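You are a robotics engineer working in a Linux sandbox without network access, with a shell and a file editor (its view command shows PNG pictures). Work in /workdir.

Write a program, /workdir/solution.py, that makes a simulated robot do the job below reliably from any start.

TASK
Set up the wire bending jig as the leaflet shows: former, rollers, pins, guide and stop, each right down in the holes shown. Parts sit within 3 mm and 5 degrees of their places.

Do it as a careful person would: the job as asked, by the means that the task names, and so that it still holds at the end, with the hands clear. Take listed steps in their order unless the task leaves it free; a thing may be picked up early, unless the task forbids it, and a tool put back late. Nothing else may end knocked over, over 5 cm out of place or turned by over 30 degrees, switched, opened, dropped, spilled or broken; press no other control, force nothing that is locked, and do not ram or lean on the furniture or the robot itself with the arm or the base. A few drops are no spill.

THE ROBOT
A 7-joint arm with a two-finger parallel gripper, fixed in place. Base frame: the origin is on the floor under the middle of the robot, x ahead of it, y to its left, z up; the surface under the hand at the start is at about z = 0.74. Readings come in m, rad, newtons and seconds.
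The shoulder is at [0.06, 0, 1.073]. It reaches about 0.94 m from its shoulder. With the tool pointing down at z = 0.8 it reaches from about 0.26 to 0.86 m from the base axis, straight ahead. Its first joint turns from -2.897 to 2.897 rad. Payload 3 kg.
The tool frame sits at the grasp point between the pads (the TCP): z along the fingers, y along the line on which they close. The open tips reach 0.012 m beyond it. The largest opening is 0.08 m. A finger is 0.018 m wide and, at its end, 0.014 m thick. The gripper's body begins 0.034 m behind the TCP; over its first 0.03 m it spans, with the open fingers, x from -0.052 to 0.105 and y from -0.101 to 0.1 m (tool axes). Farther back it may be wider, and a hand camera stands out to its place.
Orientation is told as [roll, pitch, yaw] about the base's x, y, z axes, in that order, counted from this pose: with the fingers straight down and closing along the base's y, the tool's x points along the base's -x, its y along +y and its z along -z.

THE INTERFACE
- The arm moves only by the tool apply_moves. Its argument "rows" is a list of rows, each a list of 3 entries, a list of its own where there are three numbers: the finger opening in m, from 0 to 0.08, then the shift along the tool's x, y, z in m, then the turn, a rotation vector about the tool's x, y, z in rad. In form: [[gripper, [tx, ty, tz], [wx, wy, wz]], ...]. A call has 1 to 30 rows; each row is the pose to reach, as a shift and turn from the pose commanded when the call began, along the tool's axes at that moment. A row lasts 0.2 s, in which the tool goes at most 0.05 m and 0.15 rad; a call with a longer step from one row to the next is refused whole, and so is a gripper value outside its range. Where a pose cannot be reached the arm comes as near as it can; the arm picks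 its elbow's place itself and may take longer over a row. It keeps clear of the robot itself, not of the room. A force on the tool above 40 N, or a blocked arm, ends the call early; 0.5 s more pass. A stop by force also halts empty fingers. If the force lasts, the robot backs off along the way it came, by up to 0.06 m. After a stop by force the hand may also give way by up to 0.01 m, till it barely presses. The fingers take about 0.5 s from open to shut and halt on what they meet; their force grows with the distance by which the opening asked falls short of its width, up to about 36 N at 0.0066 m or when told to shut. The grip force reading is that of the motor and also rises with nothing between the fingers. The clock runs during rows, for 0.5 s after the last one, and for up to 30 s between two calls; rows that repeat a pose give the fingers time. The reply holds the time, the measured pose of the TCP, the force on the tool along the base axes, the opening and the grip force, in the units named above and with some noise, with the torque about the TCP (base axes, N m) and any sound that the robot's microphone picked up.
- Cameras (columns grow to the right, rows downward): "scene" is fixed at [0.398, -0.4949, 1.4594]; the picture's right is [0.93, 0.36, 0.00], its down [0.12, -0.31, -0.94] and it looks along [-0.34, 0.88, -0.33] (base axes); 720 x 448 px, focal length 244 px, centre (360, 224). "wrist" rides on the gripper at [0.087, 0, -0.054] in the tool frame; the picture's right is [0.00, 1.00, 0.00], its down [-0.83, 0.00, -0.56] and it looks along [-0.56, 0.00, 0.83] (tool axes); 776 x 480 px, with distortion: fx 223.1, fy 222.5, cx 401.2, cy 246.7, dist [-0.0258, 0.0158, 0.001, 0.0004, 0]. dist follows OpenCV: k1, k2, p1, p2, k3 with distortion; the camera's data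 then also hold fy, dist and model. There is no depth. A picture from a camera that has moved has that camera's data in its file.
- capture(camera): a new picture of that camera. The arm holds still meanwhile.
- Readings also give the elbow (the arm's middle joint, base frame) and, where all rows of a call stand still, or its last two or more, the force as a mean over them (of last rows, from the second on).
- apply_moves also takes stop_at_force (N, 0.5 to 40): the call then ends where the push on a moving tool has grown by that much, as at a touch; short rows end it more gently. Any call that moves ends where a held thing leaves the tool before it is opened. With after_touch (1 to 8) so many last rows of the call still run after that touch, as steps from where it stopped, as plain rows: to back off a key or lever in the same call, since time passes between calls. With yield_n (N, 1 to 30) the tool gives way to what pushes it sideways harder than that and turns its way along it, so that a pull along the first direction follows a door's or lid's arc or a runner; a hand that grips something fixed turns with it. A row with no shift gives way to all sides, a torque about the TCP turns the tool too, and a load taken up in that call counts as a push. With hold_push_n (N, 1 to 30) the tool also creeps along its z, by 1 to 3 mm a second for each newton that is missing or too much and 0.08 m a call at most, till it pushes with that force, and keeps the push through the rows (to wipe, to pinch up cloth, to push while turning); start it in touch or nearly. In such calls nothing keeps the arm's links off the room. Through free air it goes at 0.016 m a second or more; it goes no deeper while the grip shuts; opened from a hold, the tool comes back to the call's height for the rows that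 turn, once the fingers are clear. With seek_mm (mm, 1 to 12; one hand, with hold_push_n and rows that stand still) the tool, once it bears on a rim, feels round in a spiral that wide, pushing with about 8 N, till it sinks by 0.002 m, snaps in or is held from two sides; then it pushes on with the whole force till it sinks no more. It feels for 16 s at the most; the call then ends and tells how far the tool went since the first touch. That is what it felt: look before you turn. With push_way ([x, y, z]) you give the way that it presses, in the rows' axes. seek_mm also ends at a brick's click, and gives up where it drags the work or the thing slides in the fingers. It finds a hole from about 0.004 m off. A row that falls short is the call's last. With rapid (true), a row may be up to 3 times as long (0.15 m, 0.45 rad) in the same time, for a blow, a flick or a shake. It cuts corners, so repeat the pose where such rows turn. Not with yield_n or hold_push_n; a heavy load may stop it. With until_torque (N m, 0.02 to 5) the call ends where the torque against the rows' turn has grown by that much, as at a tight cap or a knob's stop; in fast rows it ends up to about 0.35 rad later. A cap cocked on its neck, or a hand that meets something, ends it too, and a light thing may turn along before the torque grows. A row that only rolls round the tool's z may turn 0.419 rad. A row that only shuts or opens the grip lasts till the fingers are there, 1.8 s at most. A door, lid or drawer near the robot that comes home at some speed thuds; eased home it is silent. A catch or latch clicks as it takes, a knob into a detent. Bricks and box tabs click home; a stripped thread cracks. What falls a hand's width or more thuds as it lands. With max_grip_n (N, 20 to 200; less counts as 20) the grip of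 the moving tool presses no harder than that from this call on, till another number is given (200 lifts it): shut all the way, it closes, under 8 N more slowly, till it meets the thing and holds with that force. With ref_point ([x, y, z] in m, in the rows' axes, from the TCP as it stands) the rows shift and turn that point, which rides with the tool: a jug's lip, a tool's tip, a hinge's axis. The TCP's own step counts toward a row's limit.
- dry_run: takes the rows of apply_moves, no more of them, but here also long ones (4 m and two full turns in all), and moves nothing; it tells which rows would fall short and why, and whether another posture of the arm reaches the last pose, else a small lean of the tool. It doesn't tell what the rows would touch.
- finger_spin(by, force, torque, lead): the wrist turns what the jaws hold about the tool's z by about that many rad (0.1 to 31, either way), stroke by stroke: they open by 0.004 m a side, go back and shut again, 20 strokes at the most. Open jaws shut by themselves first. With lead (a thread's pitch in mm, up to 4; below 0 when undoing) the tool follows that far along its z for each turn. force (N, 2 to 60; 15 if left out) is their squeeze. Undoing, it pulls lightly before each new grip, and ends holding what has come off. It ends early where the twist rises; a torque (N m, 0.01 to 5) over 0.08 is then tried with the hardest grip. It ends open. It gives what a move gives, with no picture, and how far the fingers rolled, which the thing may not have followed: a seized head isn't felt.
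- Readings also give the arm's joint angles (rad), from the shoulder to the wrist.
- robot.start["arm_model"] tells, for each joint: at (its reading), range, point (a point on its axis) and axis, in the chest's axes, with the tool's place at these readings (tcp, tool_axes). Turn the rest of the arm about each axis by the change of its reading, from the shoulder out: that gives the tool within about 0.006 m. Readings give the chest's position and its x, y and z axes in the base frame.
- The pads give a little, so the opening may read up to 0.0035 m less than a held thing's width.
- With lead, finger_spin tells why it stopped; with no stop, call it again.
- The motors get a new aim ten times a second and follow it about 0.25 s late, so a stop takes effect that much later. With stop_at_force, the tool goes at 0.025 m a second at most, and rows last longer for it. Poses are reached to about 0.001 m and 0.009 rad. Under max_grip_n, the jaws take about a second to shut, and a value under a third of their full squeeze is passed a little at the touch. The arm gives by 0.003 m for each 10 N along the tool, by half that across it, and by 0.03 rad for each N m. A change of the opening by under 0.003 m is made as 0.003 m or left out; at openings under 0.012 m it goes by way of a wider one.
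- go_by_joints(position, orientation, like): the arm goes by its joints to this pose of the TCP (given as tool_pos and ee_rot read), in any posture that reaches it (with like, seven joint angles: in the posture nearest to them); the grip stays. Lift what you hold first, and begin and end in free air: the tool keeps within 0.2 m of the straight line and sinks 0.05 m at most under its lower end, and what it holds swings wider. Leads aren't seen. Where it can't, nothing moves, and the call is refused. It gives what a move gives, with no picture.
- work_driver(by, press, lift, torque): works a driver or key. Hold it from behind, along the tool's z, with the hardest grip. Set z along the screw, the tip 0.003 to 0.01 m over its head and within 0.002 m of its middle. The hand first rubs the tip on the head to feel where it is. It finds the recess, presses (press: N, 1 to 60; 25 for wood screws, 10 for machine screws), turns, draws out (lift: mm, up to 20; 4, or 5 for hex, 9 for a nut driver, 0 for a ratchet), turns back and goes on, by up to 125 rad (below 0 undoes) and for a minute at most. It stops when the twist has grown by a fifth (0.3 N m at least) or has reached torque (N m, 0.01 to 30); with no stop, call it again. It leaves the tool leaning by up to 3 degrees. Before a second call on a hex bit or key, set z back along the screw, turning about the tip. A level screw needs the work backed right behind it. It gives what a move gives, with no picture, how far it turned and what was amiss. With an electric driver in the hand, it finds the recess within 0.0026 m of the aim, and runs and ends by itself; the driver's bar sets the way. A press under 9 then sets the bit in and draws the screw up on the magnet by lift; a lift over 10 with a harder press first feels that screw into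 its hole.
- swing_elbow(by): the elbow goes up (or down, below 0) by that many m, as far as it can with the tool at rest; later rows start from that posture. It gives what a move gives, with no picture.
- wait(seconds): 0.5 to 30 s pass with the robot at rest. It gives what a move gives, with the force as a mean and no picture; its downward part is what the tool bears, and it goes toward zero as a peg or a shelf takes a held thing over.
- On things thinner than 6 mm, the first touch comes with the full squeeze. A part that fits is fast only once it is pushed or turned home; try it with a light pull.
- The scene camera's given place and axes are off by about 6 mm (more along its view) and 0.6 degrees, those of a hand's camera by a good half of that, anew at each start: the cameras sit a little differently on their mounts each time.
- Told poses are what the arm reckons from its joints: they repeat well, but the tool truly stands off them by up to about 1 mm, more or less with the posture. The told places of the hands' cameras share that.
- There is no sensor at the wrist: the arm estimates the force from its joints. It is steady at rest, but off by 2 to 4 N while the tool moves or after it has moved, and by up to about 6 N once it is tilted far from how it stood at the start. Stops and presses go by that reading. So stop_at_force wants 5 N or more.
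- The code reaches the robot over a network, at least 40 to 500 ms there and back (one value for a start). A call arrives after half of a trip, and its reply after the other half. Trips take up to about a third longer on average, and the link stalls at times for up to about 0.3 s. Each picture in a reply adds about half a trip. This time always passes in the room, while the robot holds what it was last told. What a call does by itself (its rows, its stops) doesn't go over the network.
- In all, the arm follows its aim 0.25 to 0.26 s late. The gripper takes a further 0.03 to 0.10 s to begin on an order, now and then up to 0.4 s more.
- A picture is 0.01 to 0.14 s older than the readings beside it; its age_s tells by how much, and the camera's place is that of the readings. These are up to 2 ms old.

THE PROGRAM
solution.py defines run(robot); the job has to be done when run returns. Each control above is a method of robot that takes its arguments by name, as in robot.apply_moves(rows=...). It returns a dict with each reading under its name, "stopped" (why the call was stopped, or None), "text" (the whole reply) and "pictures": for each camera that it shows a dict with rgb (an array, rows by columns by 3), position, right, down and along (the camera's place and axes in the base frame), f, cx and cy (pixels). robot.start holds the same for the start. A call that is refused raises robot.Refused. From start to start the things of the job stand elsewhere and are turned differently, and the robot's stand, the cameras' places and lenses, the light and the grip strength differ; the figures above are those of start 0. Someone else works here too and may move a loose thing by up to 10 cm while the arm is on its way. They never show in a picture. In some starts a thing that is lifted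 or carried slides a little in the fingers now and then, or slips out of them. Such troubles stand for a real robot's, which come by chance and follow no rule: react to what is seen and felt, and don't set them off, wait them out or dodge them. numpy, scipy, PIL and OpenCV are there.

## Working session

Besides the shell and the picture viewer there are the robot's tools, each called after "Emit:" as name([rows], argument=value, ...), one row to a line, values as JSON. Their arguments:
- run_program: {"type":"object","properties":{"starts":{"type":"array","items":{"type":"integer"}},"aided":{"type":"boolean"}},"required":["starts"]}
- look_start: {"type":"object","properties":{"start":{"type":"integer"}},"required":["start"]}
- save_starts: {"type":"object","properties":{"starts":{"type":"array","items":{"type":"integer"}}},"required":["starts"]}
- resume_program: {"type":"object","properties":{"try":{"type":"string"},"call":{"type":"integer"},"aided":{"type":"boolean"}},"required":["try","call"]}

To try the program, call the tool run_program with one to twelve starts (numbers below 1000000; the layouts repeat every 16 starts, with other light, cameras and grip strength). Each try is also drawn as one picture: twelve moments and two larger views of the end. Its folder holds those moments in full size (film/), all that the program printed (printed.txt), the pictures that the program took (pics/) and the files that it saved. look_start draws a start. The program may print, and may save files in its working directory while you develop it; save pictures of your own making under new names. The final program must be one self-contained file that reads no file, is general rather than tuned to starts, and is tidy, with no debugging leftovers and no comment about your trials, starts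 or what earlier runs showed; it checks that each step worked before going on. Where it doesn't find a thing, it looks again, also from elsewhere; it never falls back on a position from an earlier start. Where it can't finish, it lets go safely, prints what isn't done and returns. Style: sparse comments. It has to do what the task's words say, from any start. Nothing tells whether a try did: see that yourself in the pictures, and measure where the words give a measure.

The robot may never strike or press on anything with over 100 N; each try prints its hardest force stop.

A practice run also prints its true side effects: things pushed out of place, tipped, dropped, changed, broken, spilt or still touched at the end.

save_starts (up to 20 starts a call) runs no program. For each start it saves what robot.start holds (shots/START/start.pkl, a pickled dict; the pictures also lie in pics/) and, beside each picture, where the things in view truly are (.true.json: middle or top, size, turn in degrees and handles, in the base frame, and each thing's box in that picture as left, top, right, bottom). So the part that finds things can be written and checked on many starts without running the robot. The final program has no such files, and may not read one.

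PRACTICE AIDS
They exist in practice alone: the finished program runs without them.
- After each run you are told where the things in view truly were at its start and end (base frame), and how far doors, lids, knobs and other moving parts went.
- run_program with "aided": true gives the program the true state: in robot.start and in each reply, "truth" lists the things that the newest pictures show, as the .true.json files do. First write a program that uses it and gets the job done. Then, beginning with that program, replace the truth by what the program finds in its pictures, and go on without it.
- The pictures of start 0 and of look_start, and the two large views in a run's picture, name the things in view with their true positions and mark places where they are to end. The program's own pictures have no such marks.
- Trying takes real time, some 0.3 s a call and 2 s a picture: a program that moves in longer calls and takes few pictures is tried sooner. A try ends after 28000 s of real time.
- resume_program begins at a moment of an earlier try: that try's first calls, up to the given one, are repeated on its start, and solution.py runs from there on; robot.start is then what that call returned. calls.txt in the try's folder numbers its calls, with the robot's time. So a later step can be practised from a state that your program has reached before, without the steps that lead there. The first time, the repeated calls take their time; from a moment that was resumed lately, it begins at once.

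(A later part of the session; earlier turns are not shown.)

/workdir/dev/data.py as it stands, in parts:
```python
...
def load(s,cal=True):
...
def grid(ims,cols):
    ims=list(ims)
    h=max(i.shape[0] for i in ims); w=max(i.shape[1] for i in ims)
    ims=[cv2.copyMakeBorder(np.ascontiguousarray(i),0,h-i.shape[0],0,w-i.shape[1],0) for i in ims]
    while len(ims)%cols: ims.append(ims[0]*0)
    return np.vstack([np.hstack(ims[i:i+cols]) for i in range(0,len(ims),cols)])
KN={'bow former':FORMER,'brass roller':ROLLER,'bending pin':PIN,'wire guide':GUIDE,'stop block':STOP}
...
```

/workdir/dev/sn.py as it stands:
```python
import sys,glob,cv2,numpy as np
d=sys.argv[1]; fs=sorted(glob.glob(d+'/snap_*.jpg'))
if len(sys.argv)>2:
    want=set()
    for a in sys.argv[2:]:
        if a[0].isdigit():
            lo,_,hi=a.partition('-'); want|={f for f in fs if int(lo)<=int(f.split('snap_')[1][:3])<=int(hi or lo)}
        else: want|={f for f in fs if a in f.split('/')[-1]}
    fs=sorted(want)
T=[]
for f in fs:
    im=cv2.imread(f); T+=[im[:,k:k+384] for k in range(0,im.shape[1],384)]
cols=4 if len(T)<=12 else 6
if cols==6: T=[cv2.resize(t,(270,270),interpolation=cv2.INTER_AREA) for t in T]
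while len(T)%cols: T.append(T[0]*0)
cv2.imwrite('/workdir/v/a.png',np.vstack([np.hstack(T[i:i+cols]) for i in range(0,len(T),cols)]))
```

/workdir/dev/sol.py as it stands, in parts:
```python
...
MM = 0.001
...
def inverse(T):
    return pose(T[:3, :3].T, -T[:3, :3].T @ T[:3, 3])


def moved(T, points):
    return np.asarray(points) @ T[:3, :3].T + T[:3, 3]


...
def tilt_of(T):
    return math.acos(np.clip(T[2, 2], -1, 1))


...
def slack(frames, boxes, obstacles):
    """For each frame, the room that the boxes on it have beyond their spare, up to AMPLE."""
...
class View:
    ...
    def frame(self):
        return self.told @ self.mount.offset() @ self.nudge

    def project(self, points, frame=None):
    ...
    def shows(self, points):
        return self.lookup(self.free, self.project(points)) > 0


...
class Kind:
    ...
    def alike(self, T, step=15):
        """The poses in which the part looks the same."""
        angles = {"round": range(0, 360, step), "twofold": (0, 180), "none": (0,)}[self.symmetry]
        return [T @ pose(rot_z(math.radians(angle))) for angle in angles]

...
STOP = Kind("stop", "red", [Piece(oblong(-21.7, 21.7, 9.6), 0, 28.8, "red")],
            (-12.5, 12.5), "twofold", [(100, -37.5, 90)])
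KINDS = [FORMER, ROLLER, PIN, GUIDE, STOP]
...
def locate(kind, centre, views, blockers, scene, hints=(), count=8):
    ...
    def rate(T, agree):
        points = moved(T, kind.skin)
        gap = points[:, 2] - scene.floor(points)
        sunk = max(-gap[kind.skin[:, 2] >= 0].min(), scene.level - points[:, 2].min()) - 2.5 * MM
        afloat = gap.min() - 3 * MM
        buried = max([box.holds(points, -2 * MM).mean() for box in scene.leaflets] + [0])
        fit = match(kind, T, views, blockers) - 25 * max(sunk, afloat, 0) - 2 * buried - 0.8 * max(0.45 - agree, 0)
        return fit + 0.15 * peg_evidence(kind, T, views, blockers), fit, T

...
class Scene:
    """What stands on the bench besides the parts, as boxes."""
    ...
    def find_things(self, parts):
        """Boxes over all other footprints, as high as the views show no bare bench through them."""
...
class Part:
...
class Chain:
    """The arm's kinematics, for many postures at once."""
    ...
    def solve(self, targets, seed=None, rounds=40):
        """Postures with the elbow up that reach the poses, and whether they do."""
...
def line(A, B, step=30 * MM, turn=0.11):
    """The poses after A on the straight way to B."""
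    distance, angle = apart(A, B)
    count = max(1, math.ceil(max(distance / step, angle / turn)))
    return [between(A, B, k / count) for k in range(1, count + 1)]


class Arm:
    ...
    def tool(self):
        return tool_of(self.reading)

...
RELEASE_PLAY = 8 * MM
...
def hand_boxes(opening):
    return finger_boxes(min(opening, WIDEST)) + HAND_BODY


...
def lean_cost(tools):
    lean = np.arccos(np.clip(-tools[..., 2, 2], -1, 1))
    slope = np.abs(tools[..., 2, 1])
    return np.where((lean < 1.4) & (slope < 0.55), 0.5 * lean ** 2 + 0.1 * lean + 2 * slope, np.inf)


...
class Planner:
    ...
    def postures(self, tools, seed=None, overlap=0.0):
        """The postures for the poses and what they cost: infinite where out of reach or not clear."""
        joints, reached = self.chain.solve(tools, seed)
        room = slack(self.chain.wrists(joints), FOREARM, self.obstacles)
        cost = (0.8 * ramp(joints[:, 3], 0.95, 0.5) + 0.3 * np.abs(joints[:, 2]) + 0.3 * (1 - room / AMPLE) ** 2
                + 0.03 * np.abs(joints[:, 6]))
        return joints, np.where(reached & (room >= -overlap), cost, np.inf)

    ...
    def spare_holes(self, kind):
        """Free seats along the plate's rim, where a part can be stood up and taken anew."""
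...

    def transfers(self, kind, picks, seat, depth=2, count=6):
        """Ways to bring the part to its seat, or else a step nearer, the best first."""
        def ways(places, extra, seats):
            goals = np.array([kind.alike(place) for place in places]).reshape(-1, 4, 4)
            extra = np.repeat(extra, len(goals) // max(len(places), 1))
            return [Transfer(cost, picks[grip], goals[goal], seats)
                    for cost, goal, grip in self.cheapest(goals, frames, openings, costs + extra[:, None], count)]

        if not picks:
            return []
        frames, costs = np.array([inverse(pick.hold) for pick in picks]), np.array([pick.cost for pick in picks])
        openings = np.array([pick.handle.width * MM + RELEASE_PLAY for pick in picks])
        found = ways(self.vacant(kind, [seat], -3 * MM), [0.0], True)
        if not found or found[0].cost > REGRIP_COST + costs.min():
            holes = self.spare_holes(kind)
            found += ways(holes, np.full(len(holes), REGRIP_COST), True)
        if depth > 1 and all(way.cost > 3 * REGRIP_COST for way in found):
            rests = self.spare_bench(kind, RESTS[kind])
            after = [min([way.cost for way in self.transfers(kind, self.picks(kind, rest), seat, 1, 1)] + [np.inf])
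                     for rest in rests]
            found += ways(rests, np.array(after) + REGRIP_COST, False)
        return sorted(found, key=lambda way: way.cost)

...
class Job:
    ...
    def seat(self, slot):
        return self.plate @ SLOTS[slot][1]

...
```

Emit:
run_program(starts=[23])

```text
start 23: the program ran to its end; ended at 1171 s after 577 calls; force stops 0; side effects: none; picture: runs/014_start23/film.png
truly, at the start (base frame, m): bow former middle [0.685, 0.41, 0.768], turned -90.0 degrees; brass roller middle [0.7, 0.286, 0.768], turned -90.0 degrees; brass roller middle [0.661, 0.343, 0.763], turned 52.0 degrees; bending pin middle [0.409, 0.362, 0.764], turned -119.0 degrees; bending pin middle [0.603, 0.23, 0.764], turned -19.0 degrees; wire guide middle [0.622, 0.479, 0.761], turned -146.0 degrees; stop block middle [0.734, 0.52, 0.761], turned 112.0 degrees; wing nut middle [0.395, 0.751, 0.937], turned -90.0 degrees; scrap tray middle [0.51, 0.605, 0.752], turned -90.0 degrees
truly, at the end (base frame, m): bow former middle [0.625, 0.029, 0.77], turned -90.0 degrees; brass roller middle [0.675, -0.013, 0.77], turned -132.0 degrees; brass roller middle [0.575, -0.013, 0.77], turned -34.0 degrees; bending pin middle [0.6, -0.063, 0.77], turned -159.0 degrees; bending pin middle [0.65, -0.063, 0.77], turned -56.0 degrees; wire guide middle [0.662, -0.113, 0.767], turned 0.0 degrees; stop block middle [0.757, 0.534, 0.75], turned 103.0 degrees; scrap tray middle [0.51, 0.605, 0.752], turned -90.0 degrees; door rail middle [0.395, 0.84, 0.916], turned -90.0 degrees; rusty mesh middle [0.395, 0.84, 0.84], turned -90.0 degrees; hutch door frame middle [0.386, 0.84, 0.841], turned -90.0 degrees
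Looking again: stopped in row 6: the held thing left the tool; the commanded pose is 
Looking again: the stop cannot be reached
Looking again: the stop cannot be reached
Looking again: the stop cannot be reached
Looking again: the stop cannot be reached
Looking again: the stop cannot be reached
Looking again: the stop cannot be reached
Looking again: the stop cannot be reached
Not done: stop
```

```bash
cd /workdir; cut -c1-230 runs/014_start23/debug.txt | grep -v elbow | head -130
```

```text
  25.1 plate [624.831 -37.454 762.492] [-1.19  -1.857 -4.512  0.985 -1.762  2.898]
  35.0 plate [624.817 -37.456 760.01 ] [-1.182 -3.207 -2.507  0.972 -1.824  2.977]
  63.4 survey [('stop', [0.733, 0.52, 0.767], 2, 0.95), ('former', [0.684, 0.41, 0.765], 2, 0.93), ('roller', [0.7, 0.286, 0.774], 1, 0.92), ('roller', [0.659, 0.34, 0.768], 22, 0.91), ('pin', [0.408, 0.361, 0.77], 2, 0.85), ('pin
 110.6 examine former fit 0.93 (array([683.975, 406.143, 758.392]), 'tilt 0.9')
 110.6 PLAN former picks cost 0.04 (0, 24, 12.6, None, 21.6, 0) z [-0.003 -0.016 -1.   ] goal [0.625 0.025 0.76 ] True z [ 0.  0. -1.]
 126.0 last look agree 0.62 fit 0.95 [-0.024 -0.475 -0.472]
 132.6 closed None width 21.2/21.6 32.3 [0.1, 0.2, 1.6] [-0.408 -0.602  0.123]
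 135.3   hand 0 agree 0.74 fit 0.97 [ 0.751  0.531 -0.456] [-0.011  0.015 -0.002] width 21.2
 145.5   hand 0 agree 0.62 fit 0.91 [-0.09   0.008 -0.022] [-0.001 -0.001  0.001] width 21.2
 145.5 align 32 [ 0.088 -0.071 -0.071] [ 0.001 -0.001  0.   ]
 147.4 trim [ 0.22   0.209 21.686] [ 0.005  0.001 -0.001]
 148.6 trim [-0.78   0.509 17.486] [ 0.004  0.001 -0.002]
 152.6 insert former stopped in row 16: the force o [-0.38   0.209  0.186] [-0.5, -1.0, -3.0]
 156.2 sits former agree 0.48 fit 0.89 [ 0.305  0.94  -0.212] tilt 1.5
 186.6 examine roller fit 0.97 (array([699.832, 286.584, 756.824]), 'tilt 0.1')
 186.6 PLAN roller picks cost 0.12 (0, 25, 14.4, None, 15.7, 0.1) z [ 0.001  0.001 -1.   ] goal [ 0.675 -0.012  0.76 ] True z [ 0.  0. -1.]
 199.0 last look agree 0.92 fit 0.97 [ 0.279  0.187 -0.014]
 205.6 closed None width 15.5/15.7 31.7 [0.5, 1.1, 1.1] [0.06  0.291 0.291]
 208.3   hand 0 agree 0.95 fit 0.96 [ 0.327  0.079 -0.337] [-0.     0.008  0.001] width 15.5
 216.8   hand 0 agree 0.62 fit 0.94 [0.585 0.006 0.437] [-0.     0.006 -0.   ] width 15.5
 216.8   hand 0.12 agree 0.92 fit 0.95 [-0.158 -0.049  1.807] [-0.    -0.005 -0.001] width 15.5
 216.8   hand 0.12 agree 0.92 fit 0.95 [-0.164 -0.049  1.811] [-0.    -0.005  0.001] width 15.5
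 216.8   hand 0.12 agree 0.92 fit 0.96 [-0.167 -0.056  1.812] [-0.    -0.005  0.001] width 15.5
 216.8 align 36 [-0.254  0.085  0.043] [0.001 0.001 0.001]
 218.7 trim [-0.41   0.52  20.877] [ 0.    -0.004  0.003]
 219.9 trim [-0.21  -0.28  18.177] [-0.     0.005 -0.006]
 224.4 insert roller stopped in row 18: the force o [ 0.49  -0.28  -1.223] [-0.1, 0.4, 1.3]
 228.1 sits roller agree 0.89 fit 0.94 [ 0.126 -0.087 -0.322] tilt 0.4
 259.4 examine roller fit 0.96 (array([660.186, 347.897, 753.126]), 'tilt 27.2')
 259.4 PLAN roller picks cost 0.29 (0, 25, 14.4, None, 15.7, 0.1) z [ 0.001  0.081 -0.997] goal [ 0.575 -0.013  0.76 ] True z [-0.383 -0.    -0.924]
 268.7 last look agree 0.88 fit 0.95 [ 0.181 -0.21  -0.009]
 275.2 closed None width 15.5/15.7 31.8 [0.3, 0.0, 1.3] [ 0.023  0.107 -0.571]
 277.9   hand 0 agree 0.98 fit 0.94 [-0.972 -0.014  0.077] [-0.001 -0.029  0.008] width 15.5
 289.8   hand 0 agree 0.75 fit 0.92 [-0.037 -0.008 -0.073] [0. 0. 0.] width 15.5
 289.8 align 18 [-0.058  0.538  0.751] [ 0.  0. -0.]
 291.7 trim [ 0.316  0.187 21.277] [ 0.     0.001 -0.004]
 292.9 trim [ 0.216  0.087 18.077] [ 0.     0.001 -0.004]
 297.0 insert roller stopped in row 17: the force o [ 0.616 -0.213 -1.223] [-1.5, -0.2, 3.0]
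 300.6 sits roller agree 0.86 fit 0.92 [ 0.121 -0.158 -3.795] tilt 0.2
 338.3 examine roller fit 0.90 (array([575.07 , -12.791, 758.842]), 'tilt 0.4')
 338.3 sits roller agree 0.65 fit 0.90 [ 0.196 -0.253 -1.188] tilt 0.2
 366.2 examine pin fit 0.96 (array([602.697, 230.931, 753.153]), 'tilt 0.9')
 366.2 PLAN pin picks cost 0.14 (0, 25, 0, None, 14.6, 0.1) z [ 0.01   0.012 -1.   ] goal [ 0.65  -0.062  0.76 ] True z [ 0.  0. -1.]
 380.3 last look agree 0.99 fit 0.95 [ 0.391  0.117 -0.058]
 386.8 closed None width 14.0/14.6 31.9 [-0.7, -0.7, 2.4] [-0.458  0.246  0.109]
 389.6   hand 0 agree 1.00 fit 0.95 [-0.481 -0.333  0.112] [ 0.004 -0.01   0.002] width 14.4
 399.4   hand 0 agree 0.75 fit 0.95 [-0.007  0.039  0.059] [-0.    -0.001 -0.   ] width 14.4
 399.4 align 31 [-0.184 -0.081 -0.116] [-0.     0.001  0.   ]
 401.3 trim [-0.518 -0.261 21.349] [-0.002  0.003 -0.003]
 402.4 trim [ 0.282 -0.361 17.649] [-0.001 -0.005 -0.002]
 406.7 insert pin stopped in row 18: the force o [ 0.682 -0.361 -1.051] [-0.2, 1.4, 2.3]
 410.6 sits pin agree 0.88 fit 0.97 [ 0.219 -0.273 -1.04 ] tilt 0.4
 443.3 examine pin fit 0.92 (array([408.607, 362.171, 752.965]), 'tilt 0.3')
 443.3 PLAN pin picks cost 0.08 (0, 17, 0, None, 14.6, 0) z [ 0.006  0.001 -1.   ] goal [ 0.6   -0.062  0.76 ] True z [ 0.  0. -1.]
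 459.5 last look agree 1.00 fit 0.94 [ 0.213  0.659 -0.156]
 465.9 closed None width 14.4/14.6 32.0 [-0.7, 0.3, 0.4] [ 0.065 -0.092 -0.208]
 468.7   hand 0 agree 0.97 fit 0.94 [-0.755  0.1   -0.121] [ 0.001 -0.013  0.   ] width 14.4
 480.5   hand 0 agree 0.79 fit 0.94 [0.006 0.007 0.019] [ 0. -0. -0.] width 14.4
 480.5 align 18 [ 0.078 -0.184  0.319] [-0. -0.  0.]
 482.4 trim [-0.36   0.559 21.745] [-0.001 -0.01  -0.004]
 483.5 trim [ 0.34   0.259 17.245] [-0.001 -0.002 -0.004]
 487.8 insert pin stopped in row 18: the force o [ 1.54   0.359 -1.255] [0.4, -1.1, 2.3]
 491.7 sits pin agree 0.81 fit 0.91 [ 0.082 -0.012 -0.266] tilt 0.1
 529.2 examine guide fit 0.94 (array([621.475, 479.893, 753.253]), 'tilt 1.1')
 529.2 PLAN guide picks cost 0.34 (0, 25, 0, 90, 43.4, 0.2) z [ 0.017  0.009 -1.   ] goal [ 0.662 -0.112  0.76 ] True z [ 0.  0. -1.]
 552.5 last look agree 0.90 fit 0.95 [-0.637  0.716 -0.403]
 559.0 closed None width 43.9/43.4 31.4 [0.3, -1.4, 2.1] [0.072 0.054 0.155]
 561.8   hand 0 agree 0.70 fit 0.96 [-1.989  0.309  1.056] [-0.005 -0.04   0.002] width 43.9
 583.5   hand 0 agree 0.76 fit 0.92 [-0.027  0.044  0.128] [-0.001 -0.001  0.   ] width 43.9
 583.5 align 21 [-0.066  0.234  0.31 ] [ 0.001  0.001 -0.   ]
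 585.5 trim [ 0.213  0.39  21.518] [-0.001 -0.009 -0.006]
 586.6 trim [ 0.213  0.39  17.618] [-0.001 -0.009 -0.005]
 589.3 insert guide stopped in row 10: the force o [ 0.213  0.09  11.218] [-1.0, -1.7, 1.5]
 595.7 SEEK [-0.487 -2.81  -1.582] [-0.2, -0.2, 0.4] stopped in row 5: it sank and bears again, or is held from two sides; the commanded pose is now the measured one
 599.4 sits guide agree 0.92 fit 0.97 [-0.198 -0.499 -0.83 ] tilt 0.9
 633.5 examine stop fit 0.93 (array([734.635, 522.006, 753.056]), 'tilt 4.6')
 633.5 PLAN stop picks cost 0.76 (0, 18, 0, 90, 43.4, 0.05) z [ 0.422  0.169 -0.891] goal [ 0.587 -0.137  0.76 ] True z [ 0.    -0.383 -0.924]
 649.3 last look agree 0.71 fit 0.91 [ 0.216 -0.481 -0.508]
 655.7 closed None width 43.9/43.4 32.1 [-0.3, 1.3, 3.4] [0.199 0.378 0.113]
 658.5   hand 0 agree 0.94 fit 0.96 [-2.63   0.089 -0.92 ] [ 0.002 -0.076 -0.005] width 43.9
 658.5 replan (np.float64(1.7422805150315823), array([ 0.587, -0.112,  0.76 ]))
 660.9 short [ 0.587 -0.113  0.839] [-0.002 -0.473 -0.881] [ 0.63   1.03   0.058  1.112 -0.326  0.565 -2.627]
 660.9 RETRY stopped in row 6: the held thing left the tool; the commanded pose is now the measured one
 704.5 survey [('stop', [0.761, 0.535, 0.755], 74, 0.77)]
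 738.4 examine stop fit 0.89 (array([748.396, 534.293, 751.609]), 'tilt 93.7')
 738.4 RETRY the stop cannot be reached
 783.1 survey [('stop', [0.762, 0.536, 0.751], 140, 0.61)]
 807.1 examine stop fit 0.91 (array([749.905, 533.688, 750.652]), 'tilt 93.0')
 807.1 RETRY the stop cannot be reached
 850.0 survey [('stop', [0.762, 0.535, 0.751], 101, 0.89)]
 876.7 examine stop fit 0.90 (array([748.238, 533.906, 750.974]), 'tilt 92.3')
 876.7 RETRY the stop cannot be reached
 919.6 survey [('stop', [0.762, 0.536, 0.751], 101, 0.9)]
 944.0 examine stop fit 0.91 (array([749.559, 533.649, 750.764]), 'tilt 92.8')
 944.0 RETRY the stop cannot be reached
 990.5 survey [('stop', [0.762, 0.535, 0.754], 75, 0.75)]
1011.9 examine stop fit 0.91 (array([749.899, 533.715, 750.717]), 'tilt 93.1')
1011.9 RETRY the stop cannot be reached
1053.7 survey [('stop', [0.763, 0.536, 0.751], 134, 0.65)]
1074.7 examine stop fit 0.91 (array([750.295, 533.787, 750.17 ]), 'tilt 92.4')
1074.7 RETRY the stop cannot be reached
1123.4 survey [('stop', [0.762, 0.535, 0.751], 102, 0.89)]
1157.1 examine stop fit 0.89 (array([748.106, 533.373, 751.818]), 'tilt 93.4')
1157.1 RETRY the stop cannot be reached
```

View /workdir/runs/014_start23/film.png

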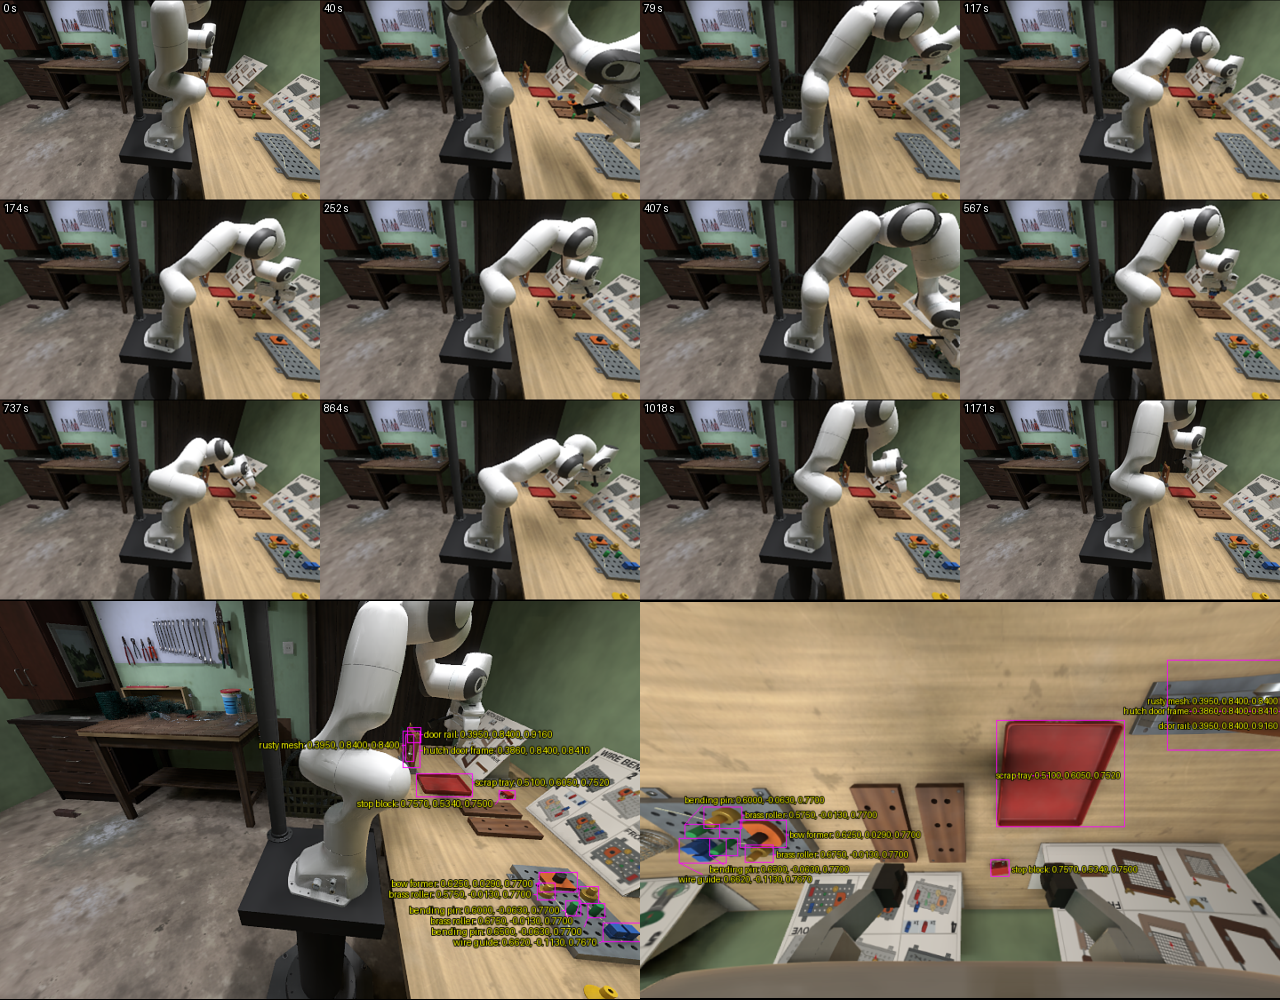

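```bash
cd /workdir; cat dev/t22.py; cat > dev/t23.py <<'E'
from data import *
poses=pickle.load(open('dev/poses.pkl','rb'))
for s in range(16,32):
    D=pickle.load(open(glob.glob(f'/workdir/runs/00[678]_start{s}/log.pkl')[0],'rb'))
    o=[]
    for k,t in enumerate(D['parts']):
        T=poses[s,k]; c=moved(T,KN[t['name']].middle); d=np.linalg.norm(c-[0.06,0,1.073])
        if d>0.84 or tilt_of(T)>0.3: o.append('%s %s d%.3f tilt%.0f yaw-rad%.0f'%(t['name'].split()[-1],c.round(2)[:2],d,np.degrees(tilt_of(T)),(np.degrees(math.atan2(T[1,0],T[0,0])-math.atan2(c[1],c[0]-0.06))+90)%180-90))
    print(s,'; '.join(o))
E
python dev/t23.py
```

```text
from data import *
poses=pickle.load(open('dev/poses.pkl','rb'))
np.set_printoptions(precision=2)
for arg in sys.argv[1:]:
    s,k=map(int,arg.split(','))
    D=load(s); vs=D['views']['survey']+D['views']['cal']; sc=Scene(D['plate'],vs); ch=Chain(D['start'])
    parts=[Part(KN[t['name']],poses[s,j],1) for j,t in enumerate(D['parts'])]; sc.find_things(parts); p=parts[k]; kind=p.kind
    pl=Planner(ch,sc,[q for q in parts if KINDS.index(q.kind)>=KINDS.index(kind) and q is not p])
    old=pl.rate
    def rate(t,o,overlap=0.0):
        r=old(t,o,overlap); print('  rate',len(t),np.isfinite(r).sum(),np.sort(r)[:3]); return r
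    pl.rate=rate; t0=time.time()
    P=pl.askew_picks(kind,p.T); print(s,len(P),time.time()-t0)
    for q in P[:3]: print('   c%.2f'%q.cost,q.handle.width,q.opening,'room',slack(q.tool,hand_boxes(q.opening),pl.obstacles)*1000,'askew %.0f'%np.degrees(apart(q.tool@q.hold,p.T)[1]),q.tool[:3,2],ch.solve(q.tool)[0],moved(q.hold,kind.middle)*1000)
16 roller [0.78 0.26] d0.829 tilt93 yaw-rad77; roller [0.69 0.35] d0.779 tilt29 yaw-rad-59; former [0.84 0.44] d0.945 tilt1 yaw-rad59
17 roller [ 0.71 -0.01] d0.725 tilt92 yaw-rad-10; roller [0.82 0.12] d0.833 tilt70 yaw-rad11; guide [0.69 0.15] d0.718 tilt44 yaw-rad-11; block [0.85 0.28] d0.889 tilt3 yaw-rad-22
18 roller [ 0.66 -0.08] d0.687 tilt110 yaw-rad-56
19 roller [0.78 0.2 ] d0.815 tilt92 yaw-rad68; block [0.89 0.33] d0.942 tilt2 yaw-rad-50
20 roller [0.85 0.25] d0.878 tilt0 yaw-rad-18; roller [0.77 0.3 ] d0.825 tilt40 yaw-rad74; pin [0.67 0.3 ] d0.750 tilt50 yaw-rad-68; former [0.78 0.36] d0.865 tilt1 yaw-rad64; guide [0.72 0.42] d0.841 tilt1 yaw-rad-61
21 roller [0.66 0.04] d0.679 tilt111 yaw-rad48; former [0.77 0.32] d0.842 tilt27 yaw-rad-65
22 roller [0.67 0.3 ] d0.744 tilt40 yaw-rad83; pin [0.54 0.3 ] d0.648 tilt49 yaw-rad78
23 roller [0.66 0.34] d0.753 tilt26 yaw-rad52; block [0.73 0.52] d0.904 tilt1 yaw-rad74
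24 block [0.88 0.22] d0.899 tilt2 yaw-rad15
25 block [0.53 0.18] d0.594 tilt94 yaw-rad46; roller [0.64 0.25] d0.704 tilt29 yaw-rad28
26 roller [0.66 0.19] d0.707 tilt110 yaw-rad72; block [0.81 0.27] d0.853 tilt1 yaw-rad27; pin [0.53 0.38] d0.686 tilt90 yaw-rad49; former [0.74 0.41] d0.847 tilt1 yaw-rad59
27 block [0.47 0.11] d0.535 tilt94 yaw-rad74; guide [0.64 0.2 ] d0.683 tilt45 yaw-rad-19
28 roller [0.69 0.19] d0.727 tilt40 yaw-rad-58; roller [0.63 0.2 ] d0.673 tilt27 yaw-rad-60
29 guide [0.65 0.29] d0.725 tilt44 yaw-rad-26
30 roller [0.65 0.15] d0.682 tilt92 yaw-rad-52
31 roller [ 0.76 -0.02] d0.767 tilt18 yaw-rad55; guide [0.66 0.19] d0.698 tilt43 yaw-rad-15
```

```bash
cd /workdir; cat > dev/t24.py <<'E'
from data import *
import sol
poses=pickle.load(open('dev/poses.pkl','rb'))
np.set_printoptions(precision=2)
def setup(s,name='stop block'):
    f=f'/tmp/scene_{s}.pkl'
    D=load(s); vs=D['views']['survey']+D['views']['cal']; sc=Scene(D['plate'],vs); ch=Chain(D['start'])
    parts=[Part(KN[t['name']],poses[s,j],1) for j,t in enumerate(D['parts'])]; sc.find_things(parts)
    kind=KN[name]; p=[q for q in parts if q.kind is kind][0]
    for k in KINDS[:KINDS.index(kind)]:
        for q,pl in zip([q for q in parts if q.kind is k],k.places): q.T=D['plate']@pl
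    return D,sc,ch,p,Planner(ch,sc,[q for q in parts if q is not p])
if __name__=='__main__':
  for s in map(int,sys.argv[1:]):
    D,sc,ch,p,pl=setup(s); kind=p.kind; seat=D['plate']@kind.places[0]
    print('==',s,'seat',seat[:3,3],'leaflets',[(b.frame[:3,3],b.half) for b in sc.leaflets],'things',[(b.frame[:3,3],b.half) for b in sc.things])
    for src in (pl.picks,pl.askew_picks):
        P=src(kind,p.T); print(src.__name__,len(P))
        for q in sorted(P,key=lambda q:q.cost)[:4]:
            print('   c%.2f'%q.cost,q.handle.width,q.opening,'z',q.tool[:3,2],'q',ch.solve(q.tool)[0][0],'mid',moved(q.hold,kind.middle)*1000,'axis in tool',q.hold[:3,2])
        if P:
            for g in kind.alike(seat):
                T=g@inverse(P[0].hold); print('     seat z',T[:3,2],'lean',lean_cost(T),'room',slack(T,hand_boxes(P[0].handle.width*MM+RELEASE_PLAY),pl.obstacles)*1000,pl.postures(T[None]))
            print('   spare holes',len(pl.spare_holes(kind)), 'transfers',[(w.cost,w.seats) for w in pl.transfers(kind,P,seat)[:2]])
E
time python dev/t24.py 19 24 25
```

```text
== 19 seat [ 0.59 -0.19  0.76] leaflets [(array([0.83, 0.74, 0.83]), array([0.09, 0.18, 0.15])), (array([ 0.94, -0.51,  0.83]), array([0.09, 0.21, 0.15])), (array([ 0.96, -0.02,  0.83]), array([0.09, 0.22, 0.15]))] things [(array([0.4 , 0.75, 0.94]), array([0.08, 0.04, 0.2 ])), (array([ 0.55, -0.29,  0.79]), array([0.03, 0.03, 0.05])), (array([ 0.63, -0.59,  0.94]), array([0.06, 0.08, 0.2 ])), (array([ 0.66, -0.3 ,  0.88]), array([0.03, 0.05, 0.14])), (array([ 0.87, -0.75,  0.94]), array([0.05, 0.03, 0.2 ])), (array([0.93, 0.83, 0.94]), array([0.08, 0.04, 0.2 ]))]
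picks 0
askew_picks 40
   c1.89 19.2 0.036 z [ 0.66 -0.13 -0.74] q [ 0.61  1.47 -0.44  0.69 -0.22  0.48 -2.05] mid [ 9.79 -0.   17.71] axis in tool [ 0.69  0.   -0.73]
   c1.89 19.2 0.036 z [ 0.66 -0.12 -0.74] q [ 0.6   1.47 -0.43  0.7  -0.22  0.47 -2.05] mid [ 9.88 -0.   17.67] axis in tool [ 0.68  0.   -0.73]
   c1.89 19.2 0.036 z [ 0.66 -0.12 -0.74] q [ 0.61  1.47 -0.44  0.7  -0.22  0.47 -2.04] mid [ 9.85  0.   17.69] axis in tool [ 0.69 -0.   -0.73]
   c1.89 19.2 0.036 z [ 0.66 -0.13 -0.74] q [ 0.6   1.48 -0.44  0.68 -0.23  0.49 -2.04] mid [ 9.83 -0.   17.7 ] axis in tool [ 0.68 -0.   -0.73]
     seat z [ 0.69 -0.   -0.73] lean 0.36162927597676114 room [-35.87] (array([[-0.91,  0.69,  0.32,  2.39, -0.6 , -0.48, -3.25]]), array([inf]))
     seat z [-0.69  0.   -0.73] lean 0.36162927597676114 room [-46.94] (array([[-0.22,  0.97, -0.06,  1.33, -0.13,  1.58, -0.22]]), array([0.03]))
   spare holes 8 transfers []
== 24 seat [ 0.59 -0.29  0.76] leaflets [(array([0.83, 0.69, 0.83]), array([0.09, 0.21, 0.15])), (array([ 0.93, -0.03,  0.83]), array([0.09, 0.21, 0.15])), (array([ 0.95, -0.61,  0.83]), array([0.09, 0.22, 0.15])), (array([1.14, 0.64, 0.83]), array([0.09, 0.1 , 0.15]))] things [(array([0.4 , 0.65, 0.94]), array([0.08, 0.04, 0.19])), (array([ 0.55, -0.38,  0.79]), array([0.03, 0.03, 0.04])), (array([ 0.64, -0.69,  0.94]), array([0.06, 0.08, 0.19])), (array([ 0.66, -0.4 ,  0.88]), array([0.03, 0.04, 0.14])), (array([ 0.86, -0.86,  0.94]), array([0.04, 0.02, 0.19])), (array([0.93, 0.78, 0.94]), array([0.12, 0.05, 0.19]))]
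picks 0
askew_picks 40
   c1.81 43.4 0.06 z [ 0.53 -0.52 -0.67] q [ 0.59  1.43 -0.49  0.73 -0.45  0.83 -1.43] mid [-4.57 -0.   13.45] axis in tool [ 0.71  0.   -0.7 ]
   c1.81 43.4 0.06 z [ 0.53 -0.51 -0.68] q [ 0.59  1.41 -0.49  0.76 -0.44  0.81 -1.42] mid [-4.39  0.   13.52] axis in tool [ 0.7  -0.   -0.71]
   c1.81 43.4 0.058 z [ 0.53 -0.53 -0.66] q [ 0.59  1.44 -0.5   0.71 -0.45  0.85 -1.42] mid [-4.75 -0.   13.38] axis in tool [ 0.72  0.   -0.69]
   c1.81 43.4 0.06 z [ 0.53 -0.51 -0.68] q [ 0.58  1.42 -0.48  0.73 -0.44  0.83 -1.46] mid [-4.38 -0.   13.5 ] axis in tool [ 0.7   0.   -0.71]
     seat z [ 0.    0.71 -0.7 ] lean 0.39468510773691234 room [-49.34] (array([[-0.84,  0.89,  0.2 ,  1.52,  0.45,  1.31,  0.65]]), array([inf]))
     seat z [-0.   -0.71 -0.7 ] lean 0.39468510773691234 room [-16.9] (array([[ 0.3 ,  0.77, -0.71,  2.08, -0.93,  0.38, -0.91]]), array([0.24]))
   spare holes 8 transfers []
== 25 seat [ 0.64 -0.24  0.76] leaflets [(array([0.88, 0.71, 0.83]), array([0.09, 0.21, 0.15])), (array([ 1.  , -0.56,  0.83]), array([0.09, 0.21, 0.15])), (array([ 0.98, -0.04,  0.83]), array([0.09, 0.21, 0.15]))] things [(array([0.44, 0.74, 0.94]), array([0.12, 0.04, 0.19])), (array([ 0.59, -0.33,  0.79]), array([0.03, 0.03, 0.04])), (array([ 0.69, -0.64,  0.83]), array([0.07, 0.08, 0.09])), (array([ 0.71, -0.35,  0.83]), array([0.03, 0.04, 0.09])), (array([ 0.73, -0.77,  0.8 ]), array([0.02, 0.06, 0.06])), (array([ 0.89, -0.79,  0.94]), array([0.02, 0.02, 0.19])), (array([0.98, 0.8 , 0.94]), array([0.11, 0.04, 0.19]))]
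picks 22
   c0.75 43.4 0.055400000000000005 z [ 0.06 -0.05 -1.  ] q [ 0.47  0.5  -0.09  2.38 -0.13  0.23  0.92] mid [-3.6  0.   7. ] axis in tool [ 1.  0. -0.]
   c0.79 43.4 0.055400000000000005 z [ 0.06 -0.05 -1.  ] q [ 0.47  0.5  -0.09  2.38 -0.13  0.23 -2.22] mid [3.6 0.  7. ] axis in tool [-1.  0. -0.]
   c0.84 43.4 0.055400000000000005 z [ 0.18 -0.1  -0.98] q [ 0.67  0.51 -0.28  2.43 -0.3   0.1   1.14] mid [-2.9   0.    8.52] axis in tool [ 0.99  0.   -0.13]
   c0.87 43.4 0.055400000000000005 z [ 0.18 -0.1  -0.98] q [ 0.67  0.51 -0.28  2.43 -0.3   0.1  -2.01] mid [2.9  0.   8.52] axis in tool [-0.99  0.   -0.13]
     seat z [-0.  1. -0.] lean inf room [-76.69] (array([[-0.83,  1.63,  0.37,  0.5 ,  0.78,  2.1 , -2.21]]), array([inf]))
     seat z [ 0. -1. -0.] lean inf room [-76.69] (array([[ 1.02,  1.63, -1.19,  1.97,  0.14,  0.58,  1.68]]), array([inf]))
   spare holes 8 transfers []
askew_picks 40
   c1.35 43.4 0.056 z [ 0.7  -0.28 -0.66] q [ 1.72  1.21 -1.02  2.54 -0.19 -0.34 -1.39] mid [-2.83  0.   10.23] axis in tool [-0.71 -0.   -0.7 ]
   c1.36 43.4 0.056 z [ 0.7  -0.28 -0.65] q [ 1.72  1.21 -1.01  2.54 -0.18 -0.35 -1.39] mid [-2.9   0.   10.21] axis in tool [-0.71 -0.   -0.71]
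   c1.36 43.4 0.056 z [ 0.69 -0.29 -0.67] q [ 1.72  1.2  -1.04  2.53 -0.28 -0.32 -1.31] mid [-2.91  0.   10.67] axis in tool [-0.72  0.   -0.69]
   c1.36 43.4 0.056 z [ 0.7  -0.31 -0.65] q [ 1.74  1.23 -1.05  2.53 -0.31 -0.31 -1.24] mid [-2.95 -0.   10.2 ] axis in tool [-0.7  -0.   -0.71]
     seat z [-0.    0.71 -0.7 ] lean 0.39295689847462933 room [-76.05] (array([[-0.76,  0.94,  0.23,  1.46,  0.48,  1.27, -2.42]]), array([0.14]))
     seat z [ 0.   -0.71 -0.7 ] lean 0.39295689847462933 room [-21.25] (array([[ 0.66,  1.08, -0.92,  2.02, -0.04,  0.36,  1.68]]), array([0.33]))
   spare holes 8 transfers []
real	0m52.451s
user	0m54.085s
sys	0m0.817s
```

```bash
cd /workdir; cat > dev/t25.py <<'E'
from t24 import *
s=int(sys.argv[1]); D,sc,ch,p,pl=setup(s); seat=D['plate']@STOP.places[0]
pt=seat[:3,3]+[0.02,-0.1,0]
vs=sorted(D['views']['survey']+D['views']['cal'],key=lambda v:np.linalg.norm(v.frame[:3,3]-pt))
ims=[]
for v in vs:
    if not v.shows(pt[None])[0]: continue
    im=v.rgb[...,::-1].copy()
    for b in sc.things:
        c=moved(b.frame,np.array(list(itertools.product([-1,1],repeat=3)))*b.half); uv=v.project(c)
        if np.linalg.norm(b.frame[:2,3]-pt[:2])<0.15:
            for i,j in itertools.combinations(range(8),2):
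                if bin(i^j).count('1')==1: cv2.line(im,tuple(np.int32(uv[i])),tuple(np.int32(uv[j])),(255,0,255),1)
    ims.append(im)
cv2.imwrite('v/a.png',grid(ims[:4],2))
E
python dev/t25.py 19
```

```text
(no output)
```

View /workdir/v/a.png

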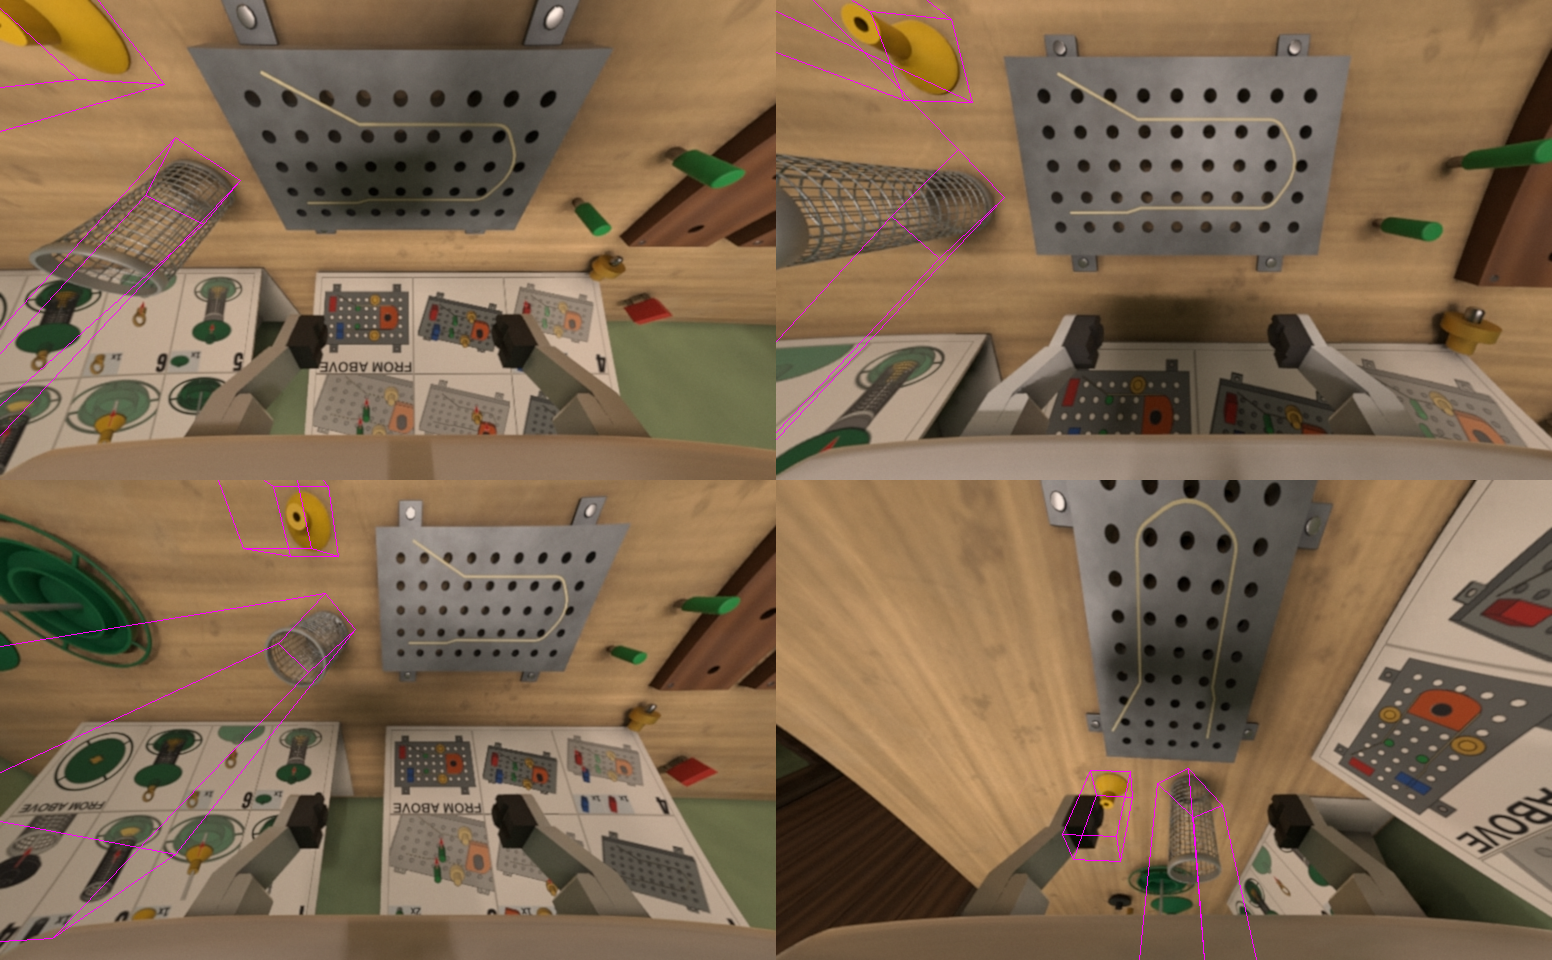

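```bash
cd /workdir; ls runs/014_start23/*.jpg | sed 's/.*snap_//' | tr '\n' ' '; python dev/sn.py runs/014_start23 3 8 13 19 24 28-34
```

```text
001_examine.jpg 002_last.jpg 003_hand.jpg 004_hand.jpg 005_sits.jpg 006_examine.jpg 007_last.jpg 008_hand.jpg 009_hand.jpg 010_sits.jpg 011_examine.jpg 012_last.jpg 013_hand.jpg 014_hand.jpg 015_sits.jpg 016_examine.jpg 017_sits.jpg 018_examine.jpg 019_last.jpg 020_hand.jpg 021_hand.jpg 022_sits.jpg 023_examine.jpg 024_last.jpg 025_hand.jpg 026_hand.jpg 027_sits.jpg 028_examine.jpg 029_last.jpg 030_hand.jpg 031_hand.jpg 032_sits.jpg 033_examine.jpg 034_last.jpg 035_hand.jpg 036_examine.jpg 037_examine.jpg 038_examine.jpg 039_examine.jpg 040_examine.jpg 041_examine.jpg 042_examine.jpg 
```

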